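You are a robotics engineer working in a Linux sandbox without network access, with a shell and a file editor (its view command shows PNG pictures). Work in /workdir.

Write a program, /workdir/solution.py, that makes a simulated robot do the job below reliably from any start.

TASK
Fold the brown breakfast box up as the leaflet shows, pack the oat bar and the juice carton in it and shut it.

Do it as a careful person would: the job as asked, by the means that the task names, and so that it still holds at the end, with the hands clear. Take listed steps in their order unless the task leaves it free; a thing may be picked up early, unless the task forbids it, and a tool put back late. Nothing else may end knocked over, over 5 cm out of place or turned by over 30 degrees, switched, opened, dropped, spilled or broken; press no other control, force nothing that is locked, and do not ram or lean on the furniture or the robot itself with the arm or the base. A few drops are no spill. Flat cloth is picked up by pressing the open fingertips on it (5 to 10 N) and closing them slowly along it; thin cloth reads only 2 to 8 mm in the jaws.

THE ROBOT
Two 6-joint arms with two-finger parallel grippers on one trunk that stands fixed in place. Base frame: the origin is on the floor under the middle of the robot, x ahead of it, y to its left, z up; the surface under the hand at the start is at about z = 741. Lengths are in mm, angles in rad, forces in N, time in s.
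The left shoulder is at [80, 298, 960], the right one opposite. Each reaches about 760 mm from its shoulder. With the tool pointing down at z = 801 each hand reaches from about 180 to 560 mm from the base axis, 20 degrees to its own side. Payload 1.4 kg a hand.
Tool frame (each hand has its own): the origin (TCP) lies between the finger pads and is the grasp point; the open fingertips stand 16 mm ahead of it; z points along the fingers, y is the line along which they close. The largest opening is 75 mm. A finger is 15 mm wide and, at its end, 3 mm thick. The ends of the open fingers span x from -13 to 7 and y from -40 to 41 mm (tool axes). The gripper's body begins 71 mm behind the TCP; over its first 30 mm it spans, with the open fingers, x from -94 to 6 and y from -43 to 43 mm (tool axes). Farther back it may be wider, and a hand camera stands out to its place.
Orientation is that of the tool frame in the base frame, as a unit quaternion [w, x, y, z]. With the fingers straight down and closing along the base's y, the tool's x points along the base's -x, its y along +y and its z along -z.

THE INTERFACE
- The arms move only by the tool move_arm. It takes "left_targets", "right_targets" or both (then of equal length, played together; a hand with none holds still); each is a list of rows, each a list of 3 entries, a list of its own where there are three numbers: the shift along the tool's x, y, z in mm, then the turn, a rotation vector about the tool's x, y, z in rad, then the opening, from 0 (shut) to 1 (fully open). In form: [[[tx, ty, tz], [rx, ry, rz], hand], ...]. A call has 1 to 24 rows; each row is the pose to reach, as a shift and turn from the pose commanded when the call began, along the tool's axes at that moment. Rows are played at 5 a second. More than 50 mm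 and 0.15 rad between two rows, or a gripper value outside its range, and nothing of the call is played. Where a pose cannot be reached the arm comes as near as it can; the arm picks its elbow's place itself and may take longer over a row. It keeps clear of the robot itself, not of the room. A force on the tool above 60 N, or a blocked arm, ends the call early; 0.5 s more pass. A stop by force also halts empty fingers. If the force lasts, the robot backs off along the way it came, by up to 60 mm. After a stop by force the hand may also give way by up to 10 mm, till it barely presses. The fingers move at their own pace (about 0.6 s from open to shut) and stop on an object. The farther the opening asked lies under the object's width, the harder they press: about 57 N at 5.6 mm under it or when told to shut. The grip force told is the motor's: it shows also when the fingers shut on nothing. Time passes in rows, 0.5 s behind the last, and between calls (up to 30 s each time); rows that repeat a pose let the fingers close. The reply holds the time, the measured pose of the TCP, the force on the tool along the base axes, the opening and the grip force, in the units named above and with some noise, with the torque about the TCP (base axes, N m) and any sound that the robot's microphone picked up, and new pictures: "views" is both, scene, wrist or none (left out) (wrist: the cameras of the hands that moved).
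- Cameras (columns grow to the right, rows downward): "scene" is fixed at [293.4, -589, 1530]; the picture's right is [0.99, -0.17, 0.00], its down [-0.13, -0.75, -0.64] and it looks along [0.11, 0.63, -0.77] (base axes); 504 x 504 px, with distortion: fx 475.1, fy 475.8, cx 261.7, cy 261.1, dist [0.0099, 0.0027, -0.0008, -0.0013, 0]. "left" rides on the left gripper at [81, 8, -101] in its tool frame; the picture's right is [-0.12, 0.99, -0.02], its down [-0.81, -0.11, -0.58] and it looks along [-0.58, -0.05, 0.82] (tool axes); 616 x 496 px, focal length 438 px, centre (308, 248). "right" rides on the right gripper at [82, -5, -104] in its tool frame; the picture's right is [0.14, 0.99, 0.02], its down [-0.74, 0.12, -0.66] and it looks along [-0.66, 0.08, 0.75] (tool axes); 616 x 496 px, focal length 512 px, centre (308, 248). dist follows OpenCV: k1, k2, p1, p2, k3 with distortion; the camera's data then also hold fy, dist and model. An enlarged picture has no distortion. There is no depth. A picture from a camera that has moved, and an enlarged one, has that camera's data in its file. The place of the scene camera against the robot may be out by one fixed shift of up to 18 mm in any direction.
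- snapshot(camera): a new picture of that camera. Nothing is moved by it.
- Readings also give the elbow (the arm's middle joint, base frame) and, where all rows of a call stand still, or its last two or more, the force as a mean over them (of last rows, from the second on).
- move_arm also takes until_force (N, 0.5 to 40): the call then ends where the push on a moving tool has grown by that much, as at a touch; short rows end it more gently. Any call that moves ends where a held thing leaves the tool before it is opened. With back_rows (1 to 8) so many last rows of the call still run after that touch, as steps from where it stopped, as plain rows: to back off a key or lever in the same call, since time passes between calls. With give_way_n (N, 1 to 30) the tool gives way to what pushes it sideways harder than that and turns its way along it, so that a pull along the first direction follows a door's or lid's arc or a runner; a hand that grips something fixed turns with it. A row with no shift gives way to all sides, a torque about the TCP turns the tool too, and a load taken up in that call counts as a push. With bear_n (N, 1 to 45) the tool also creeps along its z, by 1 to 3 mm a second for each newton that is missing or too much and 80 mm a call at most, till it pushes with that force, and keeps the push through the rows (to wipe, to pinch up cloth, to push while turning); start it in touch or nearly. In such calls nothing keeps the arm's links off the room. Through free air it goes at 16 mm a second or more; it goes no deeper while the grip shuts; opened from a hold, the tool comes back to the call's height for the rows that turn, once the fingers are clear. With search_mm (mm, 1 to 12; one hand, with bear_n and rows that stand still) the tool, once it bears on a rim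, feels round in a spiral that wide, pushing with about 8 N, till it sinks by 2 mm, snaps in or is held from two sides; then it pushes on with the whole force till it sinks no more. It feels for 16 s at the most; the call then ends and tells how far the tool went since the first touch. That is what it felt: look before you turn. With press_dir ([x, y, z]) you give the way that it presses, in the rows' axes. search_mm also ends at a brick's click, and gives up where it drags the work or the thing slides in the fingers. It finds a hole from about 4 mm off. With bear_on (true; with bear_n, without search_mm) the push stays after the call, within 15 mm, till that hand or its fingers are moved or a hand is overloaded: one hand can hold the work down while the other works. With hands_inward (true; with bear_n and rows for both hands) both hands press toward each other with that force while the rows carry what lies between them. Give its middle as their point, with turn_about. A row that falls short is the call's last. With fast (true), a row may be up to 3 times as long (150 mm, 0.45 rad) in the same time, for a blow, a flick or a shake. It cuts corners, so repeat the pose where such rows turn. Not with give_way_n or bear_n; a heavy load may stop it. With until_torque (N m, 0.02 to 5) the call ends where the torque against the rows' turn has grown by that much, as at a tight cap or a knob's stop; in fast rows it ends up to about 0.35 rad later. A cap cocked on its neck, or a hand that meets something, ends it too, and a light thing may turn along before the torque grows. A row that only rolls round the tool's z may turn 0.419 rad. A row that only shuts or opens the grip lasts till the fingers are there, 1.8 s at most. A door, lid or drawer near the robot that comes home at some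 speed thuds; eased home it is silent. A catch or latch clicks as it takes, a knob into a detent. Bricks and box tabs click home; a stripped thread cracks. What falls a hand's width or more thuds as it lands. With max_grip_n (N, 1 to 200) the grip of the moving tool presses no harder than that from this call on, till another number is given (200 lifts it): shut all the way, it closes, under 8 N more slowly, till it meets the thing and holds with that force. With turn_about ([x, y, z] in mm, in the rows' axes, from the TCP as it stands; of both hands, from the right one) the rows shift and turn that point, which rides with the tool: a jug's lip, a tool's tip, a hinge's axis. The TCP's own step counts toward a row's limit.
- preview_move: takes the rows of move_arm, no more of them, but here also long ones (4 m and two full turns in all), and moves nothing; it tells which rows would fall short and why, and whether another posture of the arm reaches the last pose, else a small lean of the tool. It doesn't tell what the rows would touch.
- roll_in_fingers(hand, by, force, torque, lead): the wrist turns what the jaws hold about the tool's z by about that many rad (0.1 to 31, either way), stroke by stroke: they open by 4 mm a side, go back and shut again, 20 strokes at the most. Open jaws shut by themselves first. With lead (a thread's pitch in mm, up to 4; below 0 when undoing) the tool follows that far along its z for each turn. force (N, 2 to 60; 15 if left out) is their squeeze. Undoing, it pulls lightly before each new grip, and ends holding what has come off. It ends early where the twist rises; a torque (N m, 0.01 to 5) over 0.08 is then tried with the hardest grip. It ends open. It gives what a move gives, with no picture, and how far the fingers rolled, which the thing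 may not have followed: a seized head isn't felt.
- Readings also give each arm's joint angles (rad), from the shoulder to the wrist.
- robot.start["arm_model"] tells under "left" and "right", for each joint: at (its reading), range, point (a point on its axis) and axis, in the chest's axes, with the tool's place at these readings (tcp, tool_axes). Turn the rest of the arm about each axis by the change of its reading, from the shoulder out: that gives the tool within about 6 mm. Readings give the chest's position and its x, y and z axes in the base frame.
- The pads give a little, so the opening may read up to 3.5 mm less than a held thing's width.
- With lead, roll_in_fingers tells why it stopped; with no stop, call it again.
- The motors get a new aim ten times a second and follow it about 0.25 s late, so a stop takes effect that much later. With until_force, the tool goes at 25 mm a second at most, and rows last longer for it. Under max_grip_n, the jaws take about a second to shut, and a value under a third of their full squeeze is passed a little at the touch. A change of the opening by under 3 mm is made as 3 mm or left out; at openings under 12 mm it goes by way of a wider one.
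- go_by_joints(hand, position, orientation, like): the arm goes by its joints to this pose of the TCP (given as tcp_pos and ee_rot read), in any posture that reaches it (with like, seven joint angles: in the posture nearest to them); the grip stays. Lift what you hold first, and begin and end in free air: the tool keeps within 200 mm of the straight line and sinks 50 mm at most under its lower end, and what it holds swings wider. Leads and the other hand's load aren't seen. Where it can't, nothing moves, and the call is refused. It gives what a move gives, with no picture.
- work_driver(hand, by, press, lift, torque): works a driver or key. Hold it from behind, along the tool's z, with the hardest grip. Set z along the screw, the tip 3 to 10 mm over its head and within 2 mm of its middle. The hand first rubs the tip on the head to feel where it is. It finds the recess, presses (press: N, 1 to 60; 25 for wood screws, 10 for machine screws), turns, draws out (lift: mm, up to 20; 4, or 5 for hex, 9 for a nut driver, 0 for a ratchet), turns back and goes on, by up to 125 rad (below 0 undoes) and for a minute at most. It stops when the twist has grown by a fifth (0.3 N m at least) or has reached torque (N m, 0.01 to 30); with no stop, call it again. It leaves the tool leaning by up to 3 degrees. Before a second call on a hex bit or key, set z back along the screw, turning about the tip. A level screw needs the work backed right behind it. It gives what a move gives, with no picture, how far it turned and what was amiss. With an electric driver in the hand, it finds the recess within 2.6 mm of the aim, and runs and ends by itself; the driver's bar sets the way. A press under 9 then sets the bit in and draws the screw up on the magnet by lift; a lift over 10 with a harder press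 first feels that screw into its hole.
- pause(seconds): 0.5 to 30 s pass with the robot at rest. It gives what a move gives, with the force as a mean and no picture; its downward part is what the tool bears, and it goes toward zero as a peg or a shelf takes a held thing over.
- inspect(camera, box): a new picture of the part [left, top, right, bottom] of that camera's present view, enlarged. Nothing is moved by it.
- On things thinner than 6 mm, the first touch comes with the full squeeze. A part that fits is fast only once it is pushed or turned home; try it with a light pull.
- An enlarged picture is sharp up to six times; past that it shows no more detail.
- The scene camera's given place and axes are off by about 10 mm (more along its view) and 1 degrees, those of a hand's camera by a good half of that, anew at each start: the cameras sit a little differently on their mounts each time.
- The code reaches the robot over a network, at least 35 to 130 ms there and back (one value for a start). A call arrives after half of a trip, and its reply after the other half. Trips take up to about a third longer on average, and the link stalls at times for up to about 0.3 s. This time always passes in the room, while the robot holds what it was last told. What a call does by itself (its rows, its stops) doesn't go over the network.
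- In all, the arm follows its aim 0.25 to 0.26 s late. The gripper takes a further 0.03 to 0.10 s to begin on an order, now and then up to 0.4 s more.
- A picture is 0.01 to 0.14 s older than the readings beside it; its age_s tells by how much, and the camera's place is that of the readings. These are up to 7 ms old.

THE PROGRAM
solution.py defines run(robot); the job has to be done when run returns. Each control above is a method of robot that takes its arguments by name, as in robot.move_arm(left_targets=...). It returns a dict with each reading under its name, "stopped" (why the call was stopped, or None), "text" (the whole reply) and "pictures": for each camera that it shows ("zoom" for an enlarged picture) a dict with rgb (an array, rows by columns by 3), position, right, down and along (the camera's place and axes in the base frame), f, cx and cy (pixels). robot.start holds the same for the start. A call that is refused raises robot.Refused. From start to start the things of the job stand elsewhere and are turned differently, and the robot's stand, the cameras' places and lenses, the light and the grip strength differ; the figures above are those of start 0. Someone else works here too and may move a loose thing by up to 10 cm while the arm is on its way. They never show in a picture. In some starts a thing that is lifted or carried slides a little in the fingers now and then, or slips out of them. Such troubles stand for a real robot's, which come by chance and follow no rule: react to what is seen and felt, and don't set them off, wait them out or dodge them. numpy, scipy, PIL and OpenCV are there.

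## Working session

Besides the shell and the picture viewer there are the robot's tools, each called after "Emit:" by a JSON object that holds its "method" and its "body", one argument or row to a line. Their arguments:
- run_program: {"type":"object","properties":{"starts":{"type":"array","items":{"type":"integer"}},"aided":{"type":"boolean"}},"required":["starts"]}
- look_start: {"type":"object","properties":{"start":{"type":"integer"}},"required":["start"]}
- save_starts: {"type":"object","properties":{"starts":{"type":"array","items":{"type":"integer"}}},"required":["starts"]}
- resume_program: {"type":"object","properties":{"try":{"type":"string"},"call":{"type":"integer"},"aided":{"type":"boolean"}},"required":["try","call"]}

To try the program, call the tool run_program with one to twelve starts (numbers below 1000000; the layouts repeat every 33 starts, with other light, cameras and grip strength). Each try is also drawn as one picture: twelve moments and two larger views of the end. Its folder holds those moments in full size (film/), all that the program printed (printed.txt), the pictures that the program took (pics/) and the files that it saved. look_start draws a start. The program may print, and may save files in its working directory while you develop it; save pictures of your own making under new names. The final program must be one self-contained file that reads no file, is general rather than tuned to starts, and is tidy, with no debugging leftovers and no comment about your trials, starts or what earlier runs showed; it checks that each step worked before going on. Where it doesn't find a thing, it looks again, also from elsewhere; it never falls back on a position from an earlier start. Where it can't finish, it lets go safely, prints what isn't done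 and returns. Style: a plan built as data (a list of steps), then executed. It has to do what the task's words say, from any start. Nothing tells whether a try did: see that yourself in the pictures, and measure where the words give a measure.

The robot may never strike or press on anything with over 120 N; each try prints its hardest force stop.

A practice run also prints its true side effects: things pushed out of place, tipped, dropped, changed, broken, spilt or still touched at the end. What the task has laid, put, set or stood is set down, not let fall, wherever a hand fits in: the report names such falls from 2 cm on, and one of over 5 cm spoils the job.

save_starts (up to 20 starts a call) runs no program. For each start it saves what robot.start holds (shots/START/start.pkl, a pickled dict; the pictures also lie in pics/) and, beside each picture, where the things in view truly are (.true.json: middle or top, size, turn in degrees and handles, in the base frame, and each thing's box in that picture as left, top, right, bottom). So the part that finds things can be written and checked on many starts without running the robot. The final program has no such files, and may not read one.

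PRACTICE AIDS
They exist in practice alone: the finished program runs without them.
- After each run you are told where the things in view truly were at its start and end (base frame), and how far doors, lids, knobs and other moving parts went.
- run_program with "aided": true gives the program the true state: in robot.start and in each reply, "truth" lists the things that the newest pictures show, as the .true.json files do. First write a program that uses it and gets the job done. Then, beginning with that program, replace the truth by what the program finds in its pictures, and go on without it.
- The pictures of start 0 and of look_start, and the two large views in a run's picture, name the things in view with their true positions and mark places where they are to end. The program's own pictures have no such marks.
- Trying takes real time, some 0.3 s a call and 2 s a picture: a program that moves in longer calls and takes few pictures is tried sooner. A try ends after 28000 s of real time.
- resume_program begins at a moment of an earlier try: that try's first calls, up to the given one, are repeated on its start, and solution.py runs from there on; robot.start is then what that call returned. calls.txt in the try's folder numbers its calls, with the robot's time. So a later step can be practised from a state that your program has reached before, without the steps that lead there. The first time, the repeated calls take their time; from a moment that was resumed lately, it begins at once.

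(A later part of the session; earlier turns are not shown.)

```bash
cd /workdir; cat src/g_prepare.py; cat src/e_items.py
```

```text
# ------------------------------------------------------------------------------ getting ready

# For the right hand: where its camera stands and which way it looks.
SURVEY = [(350, -220, -85), (250, -350, -10), (230, -150, 15), (300, -300, 80)]
# For the right hand: the offset of the point looked at, swing, way of the lean, lean, distance.
TOUR = [(90, 0, 90, 35, 40, 290), (90, 0, 60, 70, 20, 340), (90, 0, 90, 0, 50, 290), (0, 0, 80, 0, 30, 320),
        (0, -110, 60, -70, 50, 280), (60, 0, 90, -70, 50, 280), (0, -60, 0, -30, 10, 330), (60, 0, -90, -70, 20, 300),
        (60, 0, -90, 0, 0, 320), (90, 0, -90, 0, 40, 290), (0, -110, -90, 35, 50, 280), (0, -110, -30, 70, 50, 330),
        (0, 40, -90, 70, 55, 280)]

# For the right hand: where a thing may wait, the best place first.
ASIDE = [(585, -335), (500, -370), (400, -370), (520, -440), (400, -480)]
GENTLE = 4  # the grip on the things to pack


def survey(job, side):
    views = []
    for x, y, way in SURVEY:
        job.fly(side, shift(x + 80 * cos(way), side * (y + 80 * sin(way)), 975) @ aim(180 + side * way, 180, 3), FULL)
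        views.append(job.view(side))
    job.rest(side)
    return views


def learn_the_place(job):
    """Finds the flat blank and the two things, and calibrates both arms on the blank."""
    for side in sorted(NAMES, key=lambda side: side * job.arms[side].goal[1, 3]):
        job.rest(side)
    views = {side: survey(job, side) for side in NAMES}
    for side, camera in job.cameras.items():
        camera.learn_white(views[side])
    rough, _ = find_flat(views[1] + views[-1], shift(380, 0, 740), 280, range(-180, 180, 4))
    calibration = Calibration(list(job.cameras.values()), rough)
    middle = apply(rough, (0, 40, 0))
    for side, camera in job.cameras.items():
        for dx, dy, *way in TOUR:
            point = np.clip(middle[0], 370, 410) + dx, side * (np.clip(side * middle[1] - 60, -150, 30) + dy), 740
            if job.face(side, np.array(point), *way):
                views[side].append(job.view(side))
                calibration.add(views[side][-1])
        job.rest(side)
        camera.arm.learn_lag(views[side])
    if min(map(calibration.agreeing, job.cameras.values())) < 7:
        raise Trouble("the views of the blank do not agree")
    job.box, job.level = Box(calibration.place), calibration.place[2, 3]
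    job.near, job.far = apply(job.box.pose, RIM_POINT)[:, 0].min() + 10, max(farthest(job.box.pose) + 8, 630)
    for arm in job.arms.values():
        arm.goal = arm.base @ arm.tool(arm.true_joints(arm.wanted)) @ TIP
    for view in views[1] + views[-1]:
        view.pose = view.camera.pose(view)
    for item in job.items.values():
        guess_item(job, item, views[1] + views[-1])


def farthest(pose):
    return apply(pose, RIM_POINT)[:, 0].max()


def guess_item(job, item, views):
    """Takes the place that the most views agree on."""
    spots = [spot for view in views if (spot := item.spot(view, job.level))]
    if spots:
        def backing(spot):
            return sum(merit * max(0, 1 - norm(place - spot[1]) / 70) for merit, place, _ in spots)
        item.pose = shift(*max(spots, key=backing)[1])
    return bool(spots)


def side_of(job, item):
    return 1 if item.pose[1, 3] < job.box.pose[1, 3] else -1


def find_item(job, item):
    """Measures a thing from close by, and looks round for it if it is not there."""
    for _ in range(4):
        error = np.inf
        if item.pose is not None:
            side = side_of(job, item)
            views = [job.view(side) for swing in (55, -55) if job.face(side, item.pose[:3, 3], swing, distance=290)]
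            error = item.measure(views, job.level)
        if error < 2.5:
            return
        if np.isinf(error):
            for side in job.free_sides():
                job.rest(side)
            guess_item(job, item, [view for side in job.free_sides() for view in survey(job, side)])
    raise Trouble(f"the {item.name} is not to be found")


def grip_pose(item, flip, lean, slant=0):
    """The fingertips' pose in a thing's own frame, for a shallow grip across its middle."""
    orientation = rz(flip) @ rx(slant) @ aim(0, 0, lean)
    height = max(6.5 + item.size[1] / 2 * abs(sin(slant)), item.size[2] - 15) + .1 * lean
    along = orientation[:3, 2]
    return shift(*(0, 0, item.size[2] / 2) + along * (height - item.size[2] / 2) / along[2]) @ orientation


def take(job, item, grip):
    """Grips a thing. Gives up, with the hand above it, if it has been moved meanwhile."""
    side, before = side_of(job, item), item.pose
    arm, opening = job.arms[side], min(item.size[1] + 24, FULL)
    job.fly(side, before @ grip @ shift(z=-45), opening)
    if not item.seen_at(before, job.view(side), 6):
        return False
    job.go(side, grip, frame=before, speed=50)
    job.rig.settle(arm)
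    job.go(side, At(opening=0), dwell=20, max_grip_n=GENTLE)
    if not holds(job, side, item):
        job.let_go(side, opening, 45)
        return False
    job.go(side, At(opening=arm.width - 1.5))  # jaws that are told to shut would crush a thing that slips in them
    return True


def holds(job, side, item):
    arm = job.arms[side]
    return -8 < arm.width - item.size[1] < 14 and arm.squeeze > GENTLE / 3


def place_aside(job, side):
    """The best place beside the blank that it does not sweep over on its way to lying square."""
    places = [job.stand_at(x, y * side, job.bearing(side, (x, y * side))) for x, y in ASIDE]
    if job.box.angles["back wall"] > 45:
        return places[0]
    card = np.vstack([apply(stage, RIM_POINT) for stage in squaring(job, np.linspace(0, 1, 12))])
    return max(places, key=lambda place: min((abs(apply(inv(place), card)[:, :2]) - (60, 26)).max(1).min(), 15))


def is_aside(job, item):
    place = place_aside(job, side_of(job, item))
    return apart(place, item.pose)[0] < 25 and abs(wrap(heading(item.pose) - heading(place), 180)) < 25


def way_aside(job, item, side):
    """A grip, and the places and height by which it takes a thing aside or, failing that, nearer to hand.

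    A thing that can only be gripped askew is not lifted, but slid.
    """
    arm, options = job.arms[side], []
    router = Router(arm, job.arms[-side], job.blocks()[1:2], FULL)
    for flip, lean, slant in itertools.product((0, 180), (-22, -10, 5, 15, 22, 28, 35), (0, 7, -7, 14, -14, 21, -21)):
        grip, handy = grip_pose(item, flip, lean, slant), job.stand_at(440, -300 * side, 180 - flip)
        distance, angle = apart(item.pose, handy)
        goals = [(40, blend(item.pose, handy, 1 / max(1, distance / 110, angle / 60)))]
        goals += [(0, place_aside(job, side) @ rz(-flip))] * (abs(slant) < 10)
        for cost, goal in goals:
            places = [blend(item.pose, goal, share) for share in np.linspace(0, 1, 6)]
            postures = [arm.solve(place @ grip @ shift(z=-back)) for place in places for back in (0, 50)]
            if all(q is not None and q[2] > .45 for q in postures):
                room = router.gaps(np.array(postures)).min()
                cost += 2 * abs(slant) + abs(lean - 12) / 3 + max(0, 20 - room)
                options += [(cost, grip, places, 18 * (abs(slant) < 10))] * bool(room > 0)
    if not options:
        raise Trouble(f"the {item.name} is out of reach")
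    return min(options, key=lambda option: option[0])[1:]


def put_aside(job, name):
    """Moves a thing, just above the table, to where it is out of the way and easy to take."""
    item = job.items[name]
    for _ in range(7):
        find_item(job, item)
        side = side_of(job, item)
        if is_aside(job, item):
            return
        grip, places, lift = way_aside(job, item, side)
        if take(job, item, grip):
            carried = [At(place @ shift(z=lift) @ grip, force=(0, 0, item.weight * bool(lift))) for place in places]
            job.go(side, carried[0], *carried, frame=BASE, speed=80, laden=True)
            job.go(side, places[-1] @ grip, frame=BASE, speed=30)
            job.let_go(side, FULL, 50)
            item.pose = places[-1]
    raise Trouble(f"the {name} is still in the way")


# Where a fingertip can move the blank: x, y, the way that it pushes, and how far off that way it can push.
TOP_SEATS = [(x, y, 0, 120) for y, row in ((-95, (-70, 0, 70)), (0, (-215, -140, 140, 215)), (100, (-70, 0, 70)),
                                           (205, (-120, 0, 120)), (290, (0,))) for x in row]
RIM_SEATS = [(side * x, y, 90 + side * (way - 90), spread) for side in NAMES for x, y, way, spread in (
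    (70, -139, 90, 18), (171, -105, 180, 18), (171, -72, 135, 58), (232, -65, 92, 18), (254, 0, 180, 18),
    (232, 65, -92, 18), (171, 72, -135, 58), (161, 215, 180, 18), (96, 264, -145, 50), (50, 332, -90, 18))]


def look_at_blank(job):
    views = [job.view(side) for side in NAMES
             if job.face(side, apply(job.box.pose, (0, 40, 0)) - (0, 100 * side, 0), distance=320)]
    rough, _ = find_flat(views, job.box.pose, 140, range(-40, 41, 4))
    job.adopt(Fit(Box(job.stand_at(*rough[:2, 3], heading(rough))), views, (8, 8, .01, .01, .01, 3), idle=.5))


def squaring(job, shares):
    """Poses of the blank on its way to lying square before the robot, clear of the leaflet's stand."""
    stages = [blend(job.box.pose, job.stand_at(min(job.far - 330, 325), 10, -91), share) for share in shares]
    limit = max(job.far, farthest(job.box.pose))
    return [shift(min(0, limit - farthest(stage))) @ stage for stage in stages]


def lies_square(job, leeway):
    distance, angle = apart(*squaring(job, (0, 1)))
    return distance < 10 * leeway and angle < 2.5 * leeway


def square_blank(job):
    """Slides the blank till it lies before the robot with its lid pointing away.

    Two fingertips press on top of it. Where they slip on the card, they push on its rim instead.
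    """
    def travelled(start, end):
        return (apply(end, RIM_POINT) - apply(start, RIM_POINT)).ravel()

    look_at_blank(job)
    on_top, overshoot = True, 1.1
    for attempt in range(12):
        if lies_square(job, 1 + attempt / 5):
            return
        distance, angle = apart(*squaring(job, (0, 1)))
        stages = squaring(job, np.linspace(0, min(overshoot, 40 / max(angle, 1), 170 / distance), 6))
        paths = slide_paths(job, stages, on_top)
        job.rest(-1)
        for side, path in paths.items():
            job.fly(side, path[0], 0)
        job.box.pose = stages[4]
        job.together(paths, frame=BASE, speed=55)
        look_at_blank(job)
        meant, made = travelled(stages[0], stages[-1]), travelled(stages[0], job.box.pose)
        followed = made @ meant / (meant @ meant)
        if followed < .4 and abs(meant).max() > 35:
            on_top, overshoot = not on_top, 1.1
        else:
            overshoot = 1 / np.clip(followed, .5, 1)
    raise Trouble("the blank does not slide into place")


def slide_paths(job, stages, on_top):
    """For both hands, waypoints that set a fingertip on or beside the blank, take it through the stages and leave it.

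    Of the pairs of seats within reach, it takes the one that best overcomes the table's friction.
    """
    def wrench(point, force):
        (x, y, _), (fx, fy, _) = np.subtract(point, middle), force
        return fx, fy, (x * fy - y * fx) / radius

    def track(side, x, y, way, spread):
        def pose(stage, back=0, up=0):
            return shift(*apply(stage @ shift(x, y) @ rz(way), (-back, 0, height + up))) @ aim(yaw, bearing, lean)

        arm, points = job.arms[side], np.array([apply(stage, (x, y, 0)) for stage in stages])
        bearing, lean = job.bearing(side, points[2]), np.interp(norm(points - arm.shoulder, axis=1).max(), (380, 520), (0, 20))
        yaw = bearing + 65 * side
        if not on_top:  # fingers that lie along a slit of the rim wedge in it
            yaw += np.clip(wrap(heading(stages[3]) + 90 - yaw, 180), -45, 45)
        poses = [pose(stages[0], run_up), *map(pose, stages)]
        postures = [arm.solve(each, SLACK) for each in poses]
        if any(q is None for q in postures) or points[:, 0].min() < job.near:
            return None
        if Router(arm, job.arms[-side], obstacles, 0).gaps(np.array(postures))[:, :-1].min() < 25:
            return None
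        drags = unit(np.diff(np.vstack([2 * points[0] - points[1], points]), axis=0))
        inward = drags @ apply(rz(bearing), X)  # friction lifts a finger that is drawn in, and presses down one that is pushed out
        presses = np.full(len(drags), 7) if on_top else 1.7 + inward
        sliding = [At(each, force=pull * drag - press * Z) for each, drag, press in zip(poses[1:], drags, presses)]
        path = [pose(stages[0], run_up, 25), poses[0], At(poses[0], force=-presses[0] * Z), *sliding, sliding[-1],
                At(poses[-1], force=-presses[-1] * Z), pose(stages[-1], run_up), pose(stages[-1], run_up, 28)]
        strain = max(norm(point[:2] - (400, stage[1, 3] * .6 - 190 * side)) for point, stage in zip(points, stages))
        pushes = [wrench((x, y, 0), apply(rz(way + off), X)) for off in (-spread, 0, spread)]
        return path, strain + 150 * (not on_top) * max(0, -inward.min()), pushes, arm.balls(np.array(postures), 0)

    def cost(pair):
        _, strains, pushes, (right, left) = zip(*pair)
        gap = (norm(right[:, :, None] - left[:, None], axis=-1) - BALLS[:, 4:5] - BALLS[:, 4]).min()
        lack = np.mean([nnls(np.vstack(pushes).T, need)[1] for need in needs])
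        return sum(strains) + 100 * max(0, 55 - gap) + 2500 * lack

    seats, height, run_up, pull = (TOP_SEATS, 5, 0, 3.2) if on_top else (RIM_SEATS, 2, 18, 2)
    middle, radius, obstacles = np.array([0, 65, 0]), 150, job.blocks()[1:-len(PANELS)]
    steps = [inv(before) @ after for before, after in zip(stages[::2], stages[1::2])]
    needs = [unit(apply(step, middle) - middle + radius * rotvec(step)) for step in steps]
    pairs = list(itertools.product(*(filter(None, [track(side, *seat) for seat in seats]) for side in NAMES)))
    if not pairs:
        raise Trouble("the blank is out of reach")
    return {side: path for side, (path, *_) in zip(NAMES, min(pairs, key=cost))}


FLOOR_TONES = (-1.35, -1.48, -1.8)  # log colour of the box's inside against the grey table


class Item:
    """A thing to pack. Its pose is on the table under its middle, with x along its length."""

    CORNERS = np.array(list(itertools.product((-.5, .5), (-.5, .5), (0, 1))))
    WAYS = np.c_[cos(np.arange(0, 360, 10)), sin(np.arange(0, 360, 10))]

    def __init__(self, name, size, weight, colour):
        self.name, self.weight, self.colour = name, weight, colour
        self.usual = self.size = np.array(size, float)
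        self.pose = None

    def block(self):
        return Block(self.pose @ shift(z=self.size[2] / 2), self.size / 2)

    def mask(self, view):
        tones = np.log(view.raw / view.camera.white)
        return (self.colour(*cv2.split(tones)) & ~view.hidden & (view.raw.max(-1) > 25)).astype("uint8")

    def spot(self, view, level):
        """The likeliest patch of this thing's colour on the table: its merit, place and outline."""
        mask, balanced = self.mask(view), view.raw / view.camera.white
        grey = (np.ptp(np.log(balanced), axis=-1) < .17) & (balanced[..., 1] > .4)
        count, labels = cv2.connectedComponents(cv2.dilate(mask, np.ones((45, 45))))
        found = []
        for label in np.flatnonzero(np.bincount(labels[mask > 0], minlength=count) > 150):
            hull = cv2.convexHull(np.argwhere((labels == label) & (mask > 0))[:, ::-1].astype("int32"))[:, 0]
            ground = view.on_level(hull, level + self.size[2] / 2)
            place, sides, _ = cv2.minAreaRect(ground[:, :2].astype("f"))
            ring = cv2.polylines(np.zeros_like(mask), [hull], True, 1, 30)
            ring = (cv2.fillConvexPoly(ring, hull, 0) > 0) & ~view.hidden
            fill = max(sides) / self.usual[0]
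            if 130 < place[0] < 740 and abs(place[1]) < 660 and .3 < fill < 1.9 and grey[ring].mean() > .3:
                found.append((grey[ring].mean() * min(fill, 1), np.array([*place, level]), hull))
        return max(found, key=lambda entry: entry[0], default=None)

    def measure(self, views, level):
        """Fits a brick to the outlines in some views. Gives how well it fits, in mm."""
        spots = [(view, *spot[1:]) for view in views if (spot := self.spot(view, level))]
        if not spots:
            return np.inf
        sights = []
        for view, place, hull in spots:
            edge = cv2.dilate(np.pad(view.hidden[1:-1, 1:-1], 1, constant_values=1).astype("uint8"), np.ones((13, 13)))
            outermost = hull[(hull @ self.WAYS.T).argmax(0)]
            sights.append((view, (outermost * self.WAYS).sum(1), edge[outermost[:, 1], outermost[:, 0]] > 0,
                           view.project(place)[1] / view.focal))

        def brick(values, shape):
            return shift(*values[:2], level) @ rz(values[2]), shape * (1 + values[[3, 3, 4]] / 100)

        def misfit(values, shape):
            pose, size = brick(values, shape)
            rows = [values[3:] / 2 + (values[3:] / 8) ** 5]
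            for view, extent, cut, scale in sights:
                over = ((view.project(apply(pose, self.CORNERS * size))[0] @ self.WAYS.T).max(0) - extent) * scale - .5
                rows.append(np.where(over < 0, over, ~cut * over / (1 + abs(over)) ** .7))
            return np.concatenate(rows)

        fits = [(least_squares(misfit, [*spots[0][1][:2], angle, 0, 0], args=(shape,), max_nfev=30), shape)
                for shape in (self.usual, self.usual[[0, 2, 1]]) for angle in (0, 45, 90, 135)]
        best, shape = min(fits, key=lambda entry: entry[0].cost)
        self.pose, self.size = brick(best.x, shape)
        whole = sum(np.mean(~cut) for _, _, cut, _ in sights)
        return np.sqrt(np.mean(best.fun ** 2)) if whole > .85 else 9.

    def seen_at(self, pose, view, slack):
        """Whether a view shows this thing's colour at a pose, and next to none just beside it."""
        def count(margin):
            corners = view.project(apply(pose, self.CORNERS * (self.size + (2 * margin, 2 * margin, 2))))[0]
            hull = cv2.convexHull(corners.clip(-5000, 5000).astype("int32"))
            area = cv2.fillConvexPoly(np.zeros_like(mask), hull, 1) & ~view.hidden
            return (mask & area).sum(), area.sum()

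        mask = self.mask(view)
        (within, area), (near, _), (around, _) = count(0), count(slack), count(slack + 20)
        return within > .08 * area + 50 and near > .96 * around

    def seen_in(self, box, view):
        """The points within the box's walls, 2 mm apart, where a view shows this thing's colour.

        The light in there is dim and brown, so colours are judged against the floor's.
        """
        grid = np.dstack([*np.mgrid[-98:99:2, -62:63:2], np.full((99, 63), THICK + self.size[2])])
        pixels, depth = view.project(apply(box.pose, grid))
        walls = ray_lengths(box.panels(), view.pose[:3, 3], view.rays(pixels.reshape(-1, 2))).min(1)
        shown = (walls.reshape(depth.shape) > depth) & (sample(view.hidden.astype("f"), pixels) == 0)
        if not shown.any():
            return grid[shown]
        tones = [np.log(sample(channel, pixels)) for channel in cv2.split(view.raw)]
        shown &= self.colour(*(tone - np.median(tone[shown]) + usual for tone, usual in zip(tones, FLOOR_TONES)))
        return grid[cv2.morphologyEx(shown.astype("uint8"), cv2.MORPH_OPEN, np.ones((3, 3))) > 0]


def breakfast():
    return {"oat bar": Item("oat bar", (111, 38, 18), .4, lambda r, g, b: (g - r > .17) & (g - b > .08)),
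            "juice carton": Item("juice carton", (82.5, 48, 31), 1.3,
                                 lambda r, g, b: (r - b > .7) & (r - g > .3) & (r > -1))}
```

```bash
cd /workdir; cat src/f_job.py; cat src/j_pack.py; cat w/dev.py
```

```text
# ----------------------------------------------------------------------------------- the job

ON_TABLE = (8, 8, 1, .3, .3, 2)  # how far a box that stands on the table may be off


class Job:
    """The robot, what it knows of the things, and the moves and looks that the steps are made of."""

    def __init__(self, robot):
        self.rig = Rig(robot)
        self.arms = self.rig.arms
        self.cameras = {side: Camera(arm, robot.start["pictures"][arm.name]) for side, arm in self.arms.items()}
        self.items = breakfast()
        self.box = None
        self.holder = None  # the side whose hand holds the box
        self.anchor = None  # the pose in which that hand has the box standing on the table
        self.level = 755.  # the table is no higher than this, till it has been seen
        self.near, self.far = 300., 640.  # between these the table is known to be there, and free of the leaflet's stand

    def blocks(self):
        table = Block(shift(500, 0, self.level - 50), np.array([400, 900, 50]))
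        stand = Block(shift(self.far + 20, 0, self.level) @ ry(20) @ shift(50, 0, 200), np.array([50, 450, 200]))
        things = [item.block() for item in self.items.values() if item.pose is not None]
        return [table, stand] + things + (self.box.blocks() if self.box else [])

    def stand_at(self, x, y, angle):
        return shift(x, y, self.level) @ rz(angle)

    def bearing(self, side, point):
        """The direction from a point to an arm's shoulder."""
        x, y = self.arms[side].shoulder[:2] - point[:2]
        return np.degrees(np.arctan2(y, x))

    def fly(self, side, pose, opening=None):
        self.rig.travel(self.arms[side], pose, self.blocks(), opening)

    def reach(self, side, pose, opening=None):
        """Goes through free air to a pose in the box frame."""
        self.fly(side, self.box.pose @ pose, opening)

    def approach(self, side, pose, opening):
        """The same for a box that no hand holds. Makes sure that it has not been moved meanwhile."""
        self.reach(side, pose, opening)
        if Cover([self.view(side)], self.level).misfit(self.box) > 1e9:
            raise Trouble("the box is no longer where it was")

    def rest(self, side):
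        self.fly(side, shift(290, -390 * side, 950) @ aim(180), FULL)

    def go(self, side, *path, **options):
        """Goes straight through waypoints in the box frame."""
        self.together({side: path}, **options)

    def together(self, paths, frame=None, **options):
        frame = self.box.pose if frame is None else frame
        self.rig.move({self.arms[side]: path for side, path in paths.items()}, frame, **options)

    def miss(self, side):
        """Where a hand is, from its goal, along the box's axes."""
        arm = self.arms[side]
        return (arm.tip() - arm.goal)[:3, 3] @ self.box.pose[:3, :3]

    def pinch(self, *sides):
        """Shuts the fingers on card."""
        self.together({side: [At(opening=0)] for side in sides}, dwell=3, max_grip_n=200)
        self.check_pinch(*sides)

    def check_pinch(self, *sides):
        for side in sides:
            if self.arms[side].width < 1.3:
                raise Trouble(f"the {NAMES[side]} hand does not hold the card")

    def let_go(self, side, opening=25, back=70):
        """Unloads a hand, opens it and draws it back along its fingers."""
        self.go(side, At(), At(opening=opening), dwell=2)
        if self.holder == side:
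            self.holder = None
        self.go(side, self.arms[side].goal @ shift(z=-back), frame=BASE, speed=80, max_grip_n=200)

    def held(self):
        """The holding hand's pose in the box frame."""
        return inv(self.box.pose) @ self.anchor

    def keeping(self, push):
        """The waypoint in which the holding hand presses the box down, as if on the middle of its floor."""
        return At(self.held(), None, -push * Z, -.09 * push * self.holder * Y)

    def reseat(self):
        """Loosens the holding hand for a moment, so that a box that has slid in it stands flat again."""
        side, arm = self.holder, self.arms[self.holder]
        self.go(side, At(self.held(), force=-2 * Z), At(), At(), At(opening=arm.width + 13), speed=40, dwell=2)
        self.rig.settle(arm)
        self.pinch(side)
        self.go(side, At(force=-2 * Z))

    def view(self, side):
        name = NAMES[side]
        picture = self.rig.call("snapshot", camera=name)["pictures"][name]
        return View(self.cameras[side], picture, self.arms[-side])

    def face(self, side, point, swing=0, lean_toward=0, lean=0, distance=300):
        """Aims a camera at a point, from as near to the given way as the arm can.

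        The swing and the lean's direction count from the bearing of the shoulder.
        """
        arm, bearing = self.arms[side], self.bearing(side, point)
        router = Router(arm, self.arms[-side], self.blocks(), FULL)
        for ease, more in ((1, 0), (.85, 0), (.85, 10), (.6, 10), (.6, -15), (.4, 20), (0, 25), (0, 40)):
            orientation = aim(bearing + side * swing * ease, bearing + side * lean_toward * ease, lean + more)
            pose = self.cameras[side].tip_to_see(point, orientation, distance)
            q = arm.solve(pose)
            if q is not None and q[1] > -.4 and .45 < q[2] < 2.8 and router.gaps(q[None]).min() > 25:
                self.fly(side, pose, FULL)
                return True
        return False

    def look(self, side, point, creases=None, loose=ON_TABLE, **ways):
        """Finds the box anew, aiming a camera at a point of it. `creases` tells how far each may be off."""
        return self.refit(self.views_of(side, point, **ways), creases, loose)

    def refit(self, views, creases=None, loose=ON_TABLE):
        """Fits the box as it is believed to be, and tries other angles for the creases that are in doubt."""
        def merit(fit):
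            surprise = sum(abs(fit.box.angles[name] - self.box.angles[name]) / spread for name, spread in creases.items())
            sunk = max(0, self.level - 5 - min(block.pose[2, 3] for block in fit.box.blocks()))
            return cover.score(fit.box) + .15 * fit.agrees.sum() - .3 * (~fit.agrees).sum() - surprise - 20 * sunk

        creases, cover = creases or {}, Cover(views, self.level)
        fit = Fit(self.box, views, loose, creases)
        if fit.support() < .6:
            fit = max(fit, Fit(cover.search(self.box), views, loose, creases), key=merit)
        for name, spread in creases.items():
            if spread > 5 and (fit.support(name) < .8 or fit.doubt(name) > 3):
                starts = [Box(fit.box.pose, {**fit.box.angles, name: self.box.angles[name] + step * spread})
                          for step in (-4.5, -3, -1.5, 1.5, 3, 4.5)]
                fit = max(fit, *(Fit(start, views, loose, creases) for start in starts), key=merit)
        return self.adopt(fit)

    def adopt(self, fit):
        if fit.support() < .5:
            raise Trouble("the box does not look as expected")
        self.box.pose = fit.box.pose
        self.box.angles.update(fit.box.angles)
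        return fit

    def free_sides(self):
        return [side for side in NAMES if side != self.holder]

    def free_hands(self, keep=None):
        """Takes the hands, but for the one to keep, off whatever they touch."""
        for side, arm in self.arms.items():
            arm.halt()
            if side == keep and 1.3 < arm.width < 11:
                self.go(side, At(opening=0, force=-Z))
            elif self.box and arm.goal[2, 3] < self.level + 280:
                for back in (60, 25, 0):
                    with suppress(Trouble):
                        self.let_go(side, min(arm.width + 14, FULL), back)
                        break

    def recover(self, creases):
        """Gets ready to try a step again: frees the hands and sees how the box and some creases stand."""
        self.free_hands(self.holder)
        for side in self.free_sides():
            self.rest(side)
        if self.holder:
            self.reseat()
        if self.box:
            middles = [block.pose[:3, 3] for name, block in zip(PANELS, Box(BASE, self.box.angles).blocks()) if name in creases]
            views = [view for side in self.free_sides()
                     for view in self.views_of(side, np.mean([(40 * side, 0, 40), *middles], 0))]
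            self.refit(views, dict.fromkeys(creases, 15), (15, 15, 1, .5, .5, 5))

    def views_of(self, side, point, ways=((0, 0, 15), (55, 20, 15))):
        """Views of a point of the box from several ways."""
        return [self.view(side) for way in ways if self.face(side, apply(self.box.pose, point), *way)] or [self.view(side)]


# ----------------------------------------------------------------------------------- packing

def look_inside(job, side, item):
    """Finds the box anew. Gives the place in it where a thing shows, if it does."""
    def own_points(view):
        """The points of the thing's colour that are not part of another thing's print."""
        own = item.seen_in(job.box, view)[:, :2]
        others = np.vstack([other.seen_in(job.box, view)[:, :2] for other in job.items.values() if other is not item])
        return own[(norm(own[:, None] - others, axis=-1) > 12).all(1)]

    steep, views = job.views_of(side, (-40 * side, 0, 20), [(0, 0, 0, 240)]), job.views_of(side, (0, 0, 20))
    job.refit(views)
    points = max(map(own_points, steep + views), key=len)
    return shift(*(points.min(0) + points.max(0)) / 2, THICK) if len(points) > 24 else None


def carry(job, side, item, way):
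    """Takes a gripped thing along a way in the box frame. Where the arm is stopped, it brings the thing back."""
    arm = job.arms[side]
    try:
        job.go(side, *[At(pose, force=item.weight * Z) for pose in way], speed=70, laden=True)
        if not holds(job, side, item):
            raise Trouble(f"the {item.name} has slipped")
    except Trouble:
        if holds(job, side, item):
            arm.halt()
            nearest = np.argmin([apart(arm.goal, job.box.pose @ pose)[0] for pose in way])
            job.go(side, *way[nearest::-1], speed=50)
        raise
    finally:
        item.pose = job.stand_at(*arm.goal[:2, 3], heading(arm.goal))


def pack(job, name, y, roll):
    """Lays a thing lengthwise in the box, at its own hand's end, while the other hand holds the box.

    The thing goes in rolled toward the front by `roll`, which keeps the hand off the open lid.
    """
    def at(x, y, z, roll=0):
        return shift(side * x, y, z + item.size[1] / 2 * abs(sin(roll))) @ rx(roll) @ rz(90 - 90 * side - flip) @ grip

    item = job.items[name]
    side = side_of(job, item)
    arm = job.arms[side]
    hold_side_wall(job, -side, 450, 90 * side, -90 - 25 * side)
    if apart(item.pose, job.box.pose)[0] < 220 and (place := look_inside(job, side, item)) is not None:
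        item.pose = job.box.pose @ place
        return
    put_aside(job, name)
    flip = 180 * (cos(heading(item.pose) - job.bearing(side, item.pose[:3, 3])) < 0)
    grip, x = grip_pose(item, flip, 20), min(86 - item.size[0] / 2, 36)
    if not take(job, item, grip):
        raise Trouble(f"the {name} was not taken")

    start = inv(job.box.pose) @ arm.goal
    carry(job, side, item, [start, shift(z=18) @ start, at(270, 50, 20), at(250, -15, 30), at(190, -15, 90, roll),
                            *[at(x, 0, 90, roll)] * 2, at(x, 0, 70, roll), at(x, y, 20, roll)])
    job.rig.settle(arm)
    job.go(side, at(x, y, THICK, roll), speed=30)
    job.go(side, At(opening=arm.width + 9), dwell=3)
    job.go(side, shift(z=20) @ arm.goal @ shift(z=-70), frame=BASE, speed=60, max_grip_n=200)
    if look_inside(job, side, item) is None:
        raise Trouble(f"the {name} does not show in the box")


def push_back(job, name):
    """Pushes a packed thing to the back wall, to make room before it."""
    def at(y, z):
        return shift(x, y, z) @ rx(np.interp(y, (-20, 25), (0, 12))) @ mirrored(side, aim(0, 0, 20))

    item, side = job.items[name], job.free_sides()[0]
    x, before = np.clip((inv(job.box.pose) @ item.pose)[:2, 3] - (0, 42), (-45, -52), (45, -20))
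    job.reach(side, at(before, 90), 0)
    job.go(side, at(before, 10), speed=80)
    job.rig.settle(job.arms[side])
    job.go(side, At(at(60 - item.size[1], 10), force=.7 * Y), speed=50, dwell=3)
    job.go(side, at(-5, 12), at(-20, 90), speed=80)
    place = look_inside(job, side, item)
    if place is None or place[1, 3] < 25:
        raise Trouble(f"the {name} is not at the back wall")
# development harness: state persistence, truth comparison, montage
exec(open('/workdir/w/hd.py').read());import os,traceback
short=lambda n:''.join(w[0] for w in n.split()) if n not in('flap','lid') else n
class Dev:n=0;truth={};ims=[];fits=[];W=None;log=None;verbose=0;job=None;fresh=set()
def say(*a,loud=0):
    if Dev.log is None:Dev.log=open('log.txt','w')
    print(*a,file=Dev.log,flush=True)
    if loud or Dev.verbose:print(*a)
_call=Rig.call
def call(s,control,**kw):
    r=_call(s,control,**kw);Dev.n+=1
    t=[l for l in r['text'].split('\n') if l and not l.startswith(('left_','right_','chest','time_s','taken')) and 'joints allow' not in l and 'cy of its own' not in l]
    if t or r['stopped']:say('   !!',Dev.n,str(t)[:150].replace('; the commanded pose is now the measured one',''))
    if r.get('truth'):
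        if control!='snapshot' or Dev.moved:Dev.truth={}
        Dev.truth.update({t['name'].replace('brown breakfast box','').strip().replace('tuck flap','flap').replace('lid wing','wing'):t for t in r['truth']})
    Dev.moved=control!='snapshot'
    return r
Rig.call=call;Dev.moved=1
def true_box():
    T=Dev.truth
    if '' not in T:return None
    t=T[''];Q=[(complex(*p),complex(*T[n]['pivot'][:2])) for n,p in(('front wall',(0,-66.5)),('back wall',(0,66.5)),('left outer wall',(-108.3,0)),('right outer wall',(108.3,0))) if n in T]+[(0,complex(*t['centre'][:2]))]
    a,c=np.array(Q).T;z=((c-c.mean())*np.conj(a-a.mean())).sum()+3300*np.exp(1j*np.radians(t['yaw']));z/=abs(z);o=c.mean()-z*a.mean()
    return shift(o.real,o.imag,t['centre'][2]-1.5)@rz(np.degrees(np.angle(z)))
def addim(im,label=''):
    im=im[::-1,::-1].copy();cv2.putText(im,f'{Dev.n} {label}',(4,34),0,1.2,(255,255,0),3);Dev.ims.append(im);cv2.imwrite(f'o{Dev.n:03}_{len(Dev.ims):03}.jpg',im[...,::-1])
def flush():
    cv2.imwrite('/workdir/w/m.png',np.zeros((8,8),'uint8'))
    if Dev.ims:
        n=len(Dev.ims)
        for f in('m.png','/workdir/w/m.png'):montage(Dev.ims,2 if n<5 else 3 if n<10 else 4 if n<21 else 5 if n<31 else 6,1100 if n<21 else 1300,f)
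def report(box,was=None):
    o='';B=true_box()
    if was is not None:D=inv(was.pose)@box.pose;o+=f'moved {D[:3,3]} {heading(D):.1f} '
    if B is not None and Dev.W is not None:D=inv(Dev.W@B)@box.pose;o+=f"ERR {D[:3,3]} {heading(D):.1f}"+(f" t{Dev.truth['']['tilt']}" if Dev.truth['']['tilt'] else '')
    for n in CREASES:
        t=Dev.truth.get(n,{}).get('now');e=box.angles[n]
        if (t is not None and abs(t-e)>3.5) or (was is not None and abs(e-Dev.last.get(n,0))>4):o+=f" {short(n)}={e:.0f}"+('' if t is None else f'({t:.0f})');Dev.last[n]=e
    return o
Dev.last={}
_adopt=Job.adopt
def adopt(s,fit,*a,**k):
    say(f'   # {Dev.n} {fit.support():.2f}/{fit.agrees.sum()}',report(fit.box,s.box))
    for v in fit.views:addim(overlay(v,fit.box))
    if Dev.keep:
        V=[copy.deepcopy(v) for v in fit.views]
        for v in V:v.raw=(v.raw-.5).clip(0,255).astype('uint8')
        dump((Dev.n,V,s.box,fit.box,Dev.truth,Dev.W,Dev.args),f'fit{Dev.n:03}.pkl')
    return _adopt(s,fit,*a,**k)
_refit=Job.refit
def refit(s,views,creases=None,loose=ON_TABLE):Dev.args=(creases,loose);return _refit(s,views,creases,loose)
Job.refit=refit;Dev.args=None
Job.adopt=adopt;Dev.keep=1
def peek(job,side,box=True):
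    v=job.view(side);say(f'   o {Dev.n}',report(job.box));addim(overlay(v,job.box if box else None))
def angs(job,side,names=None):
    job.rig.call('snapshot',camera=NAMES[side]);n=NAMES[side][0]
    say('    ',*[f"{short(k)}={t['now']}" for k,t in sorted(Dev.truth.items()) if 'now' in t and short(k) in (names or ('bw','fw',n+'ow',n+'wt',n+'iw'))],*([] if true_box() is None else ['box at',(D:=inv(job.box.pose)@Dev.W@true_box())[:3,3],round(heading(D),1)]))
def scene(job,p=(0,0,60),half=100):
    c=job.rig.call('snapshot',camera='scene')['pictures']['scene'];d=apply(job.box.pose,p)-c['position'];z=d@c['along']
    u,v=np.clip(np.array([d@c['right'],d@c['down']])/z*c['f']+(c['cx'],c['cy']),half,504-half)
    im=job.rig.call('inspect',camera='scene',box=[int(u-half),int(v-half),int(u+half),int(v+half)])['pictures']['zoom']['rgb'];addim(cv2.resize(im[49:-49],(616,496))[::-1,::-1]);say(f'   s {Dev.n}',report(job.box))
_measure=Item.measure
def measure(s,views,level,*a,**k):
    e=_measure(s,views,level,*a,**k);t=Dev.truth.get(s.name);o=''
    if t and Dev.W is not None and s.pose is not None:o=f"ERR {(s.block().pose[:3,3]-apply(Dev.W,t['centre']))} {wrap(heading(s.pose)-heading(Dev.W)-t['yaw']-90*(s.name[0]=='j'),180):.0f} true size {t['size']}"
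    say(f'   i {Dev.n} {s.name} {e:.1f}',*([] if s.pose is None else [s.pose[:2,3],round(heading(s.pose)),s.size]),o)
    for v in views[-1:]:
        im=overlay(v,None)
        if s.pose is not None:cv2.polylines(im,[cv2.convexHull(v.project(apply(s.pose,s.CORNERS*s.size))[0].astype('int32'))],1,(255,0,255),2)
        if Dev.items:addim(im)
    return e
Item.measure=measure;Dev.items=1
_tog=Job.together
def together(s,paths,frame=None,**kw):
    _tog(s,paths,frame,**kw);F=inv(s.box.pose if frame is None else frame);o=[]
    for k in paths:
        a=s.arms[k];g,J=a.statics(a.q);fr=a.friction*(FRICTION+LOAD_FRICTION*abs(g));f=np.linalg.lstsq((J[:3]/STIFFNESS/fr).T,(a.command-a.q+a.sag*g/STIFFNESS)/fr-a.motion,rcond=None)[0]
        o.append(f"{a.name[0]} {(F@a.goal)[:3,3].round().astype(int)} e{(F@a.tip()-F@a.goal)[:3,3]} f{F[:3,:3]@f} w{a.width}"+(f' g{a.squeeze}' if a.width>25 and a.squeeze>1 else '')+(f" rot{np.degrees(rotvec(F@a.tip()@inv(F@a.goal)))}\n     q{a.q} lack{(a.lack()*1e3).round()} lead{((a.command-a.q)*1e3).round()} m{a.motion}\n" if Dev.joints else ''))
    if Dev.moves:say(Dev.n,' | '.join(o))
Job.together=together;Dev.moves=1;Dev.joints=0
class Pk(pickle.Pickler):
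    def persistent_id(s,o):
        if isinstance(o,type) and globals().get(o.__name__) is o and o.__name__ in('Job','Rig','Arm','Camera','View','Box','Item','Block','At'):return o.__name__
        if o is Dev.robot:return 'robot'
        if callable(o) and getattr(o,'__name__','')=='<lambda>':return 'lambda'
class Un(pickle.Unpickler):
    def persistent_load(s,k):return Dev.robot if k=='robot' else None if k=='lambda' else globals()[k]
Dev.robot=object()
def dump(o,f):Pk(open(f,'wb')).dump(o)
def undump(f):return Un(open(f,'rb')).load()
def mark(job,name):
    dump((job,Dev.W,Dev.n,Dev.last),f'state_{Dev.n}.pkl');say(f'== {Dev.n}: {name}')
def restore(run,n):
    job,Dev.W,Dev.n,Dev.last=undump(glob.glob(f'/workdir/runs/{run}*/state_{n}.pkl')[0])
    class R:start=pickle.load(open('/workdir/shots/6/start.pkl','rb'))
    new=Job(R)
    for a,b in [(job,new),(job.rig,new.rig)]+[(job.arms[s],new.arms[s]) for s in NAMES]+[(job.items[k],new.items[k]) for k in job.items]:a.__dict__={**b.__dict__,**a.__dict__}
    for k,i in breakfast().items():
        for a in('colour','weight'):setattr(job.items[k],a,getattr(i,a))
    return job
def logged(f):
    def g(job,*a):
        try:return f(job,*a)
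        except Trouble as e:say('RETRY',Dev.n,e,[f'{f.name}:{f.lineno}' for f in traceback.extract_tb(e.__traceback__) if '/src/' in f.filename][:3]);dump((job,Dev.W,Dev.n,Dev.last),f'state_{Dev.n}.pkl');raise
    return g
def develop(robot,first=0,last=99,resume=None,after=None,**opt):
    Dev.robot=robot
    for k,v in opt.items():setattr(Dev,k,v)
    job=restore(*resume) if resume else Job(robot);Dev.job=job;t=time.time()
    if 'before' in opt:opt['before'](job)
    try:
        for i,step in list(enumerate(PLAN))[first:last]:
            mark(job,f'{i} {step.title}');carry_out(job,step._replace(action=logged(step.action)))
            if i==0:
                T=[k for k in robot.start.get('truth',[]) if k['name'].startswith('brown')];Dev.truth={t['name'][20:]:t for t in T};B=true_box()
                if B is None:job.face(1,job.box.pose[:3,3]);job.view(1);B=true_box();job.rest(1)
                if B is not None:Dev.W=job.box.pose@inv(B)
                say('box',job.box.pose[:3,3],round(heading(job.box.pose)),'far',round(job.far))
                for a in job.arms.values():say(a.errors,a.friction,a.sag*100)
        mark(job,'end')
        if after:after(job);mark(job,'end2')
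        say(f'done {time.time()-t:.0f}s',loud=1)
    except Trouble as e:say('TROUBLE',Dev.n,e,[f'{f.name}:{f.lineno}' for f in traceback.extract_tb(e.__traceback__) if '/src/' in f.filename][:3],loud=1)
    except Exception:say(traceback.format_exc()[-900:],loud=1)
    dump((job,Dev.W,Dev.n,Dev.last),'state_last.pkl');flush()

def stepwise(lo,hi,see):
    "split the moves of calls lo..hi (counted unsplit) into single waypoints, calling see(job) after each"
    def f(job):
        go=Job.go;c=[0]
        def split(s,side,*path,**kw):
            c[0]+=1
            if not lo<=c[0]<=hi:return go(s,side,*path,**kw)
            for p in path:go(s,side,p,**kw);see(s)
        Job.go=split
    return f
_seen_in=Item.seen_in
def seen_in(s,box,view):
    P=_seen_in(s,box,view);say(f'   in {Dev.n} {s.name[0]} {len(P)}',*([P.min(0)[:2],P.max(0)[:2]] if len(P) else []))
    if Dev.inside:addim(overlay(view,None))
    return P
Item.seen_in=seen_in;Dev.inside=0
def show(job,tag='',names=('bw','fw','low','liw','row','riw','rfe','lfe')):
    for s in NAMES:job.rig.call('snapshot',camera=NAMES[s])
    job.rig.call('snapshot',camera='scene')
    T=Dev.truth
    say(tag,'tilt',T.get('',{}).get('tilt'),*[f"{short(k)}={t.get('now')}/z{t['centre'][2]-job.level+Dev.W[2,3]:.0f}" for k,t in sorted(T.items()) if short(k) in names])
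def after_each(see,lo=1,hi=99):
    def f(job):
        tog=Job.together;c=[0]
        def g(s,*a,**k):
            tog(s,*a,**k);c[0]+=1
            if lo<=c[0]<=hi:see(s)
        Job.together=g
    return f
_approach=Job.approach
def approach(s,side,pose,opening):
    v=Job.view;got=[]
    def view(j,k):got.append(v(j,k));return got[-1]
    Job.view=view
    try:_approach(s,side,pose,opening)
    finally:
        Job.view=v
        if got:
            V=copy.deepcopy(got[0]);V.raw=(V.raw-.5).clip(0,255).astype('uint8');who=traceback.extract_stack()[-2].name
            dump((who,side,V,s.box,s.level),f'near{Dev.n:03}.pkl');say('   near',Dev.n,who,side,round(Cover(got,s.level).misfit(s.box)))
Job.approach=approach
```

```bash
cd /workdir; cat w/t15.py; cat w/lg; ls runs/140_start75 | head -30; cat runs/140_start75/printed.txt | head -30
```

```text
import re,glob,sys
N=0
for f in sorted(glob.glob('/workdir/runs/*/log.txt')):
    T=re.sub(r'\[ +','[',re.sub(' +',' ',open(f).read()));S=re.split(r'(?:^|\n)== \d+: ',T);o=[]
    for s in S:
        m=re.match(r'(\d+) (put|lay|pack) the (\w+)',s)
        if not m:continue
        L=[l for l in s.split('\n')[1:] if re.match(r'\d+ [lr] | !!',l)]
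        P=[(re.match(r'(\d+) . \[(.*?)\] e\[(.*?)\] f\[(.*?)\] w(\S+)',l),l) for l in L]
        for i,(p,l) in enumerate(P):
            if not p:
                if 'click' not in l:o.append(f'{m[1]}{m[3][0]}:'+l[4:60])
            elif i>1 and i+1<len(P) and P[i-1][0] and P[i+1][0] and 33<float(p[5])<57 and float(P[i+1][0][5])>float(p[5])+7 and abs(float(P[i-1][0][5])-float(p[5]))<1 and int(p[2].split()[2]) not in range(780,1000):
                N+=1;ez=float(p[3].split()[2])
                if ez>4.5:o.append(f'{m[1]}{m[3][0]}: {p[1]} ez {ez}')
    if o:print(f.split('/')[3],o)
print(N)
#!/bin/bash
n=$(ls /workdir/runs | tail -1 | cut -c1-3)
for f in /workdir/runs/${RUN:-$n}*/log.txt; do echo $f | cut -d/ -f4; grep -v '^\[' $f | sed -n "/${1:-.}/,${2:+/$2/}$([ -z "$2" ] && echo '$')p" | sed -E 's/ +/ /g; s/\[ /[/g; s/ [rl](wt|iw)=(89|9[01])\([89][0-9]\)//g' | cut -c1-170; done
calls.txt
film
film.png
fit143.pkl
fit211.pkl
fit235.pkl
fit244.pkl
fit252.pkl
fit287.pkl
fit298.pkl
fit309.pkl
fit322.pkl
fit335.pkl
fit346.pkl
fit357.pkl
fit368.pkl
fit403.pkl
fit420.pkl
fit430.pkl
fit440.pkl
fit460.pkl
fit470.pkl
fit494.pkl
fit502.pkl
fit526.pkl
fit537.pkl
fit553.pkl
fit578.pkl
fit588.pkl
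fit613.pkl
Could not put the juice carton aside (attempt 1): stopped in row 4 (right hand): the held thing left the tool.
Could not put the juice carton aside (attempt 2): stopped in row 4 (right hand): the held thing left the tool.
Could not pack the oat bar (attempt 1): a pose was out of reach.
Could not pack the juice carton (attempt 1): the juice carton was not taken.
Could not pack the juice carton (attempt 2): the juice carton was not taken.
Could not pack the juice carton (attempt 3): the juice carton was not taken.
TROUBLE 635 could not pack the juice carton ['carry_out:46']
```

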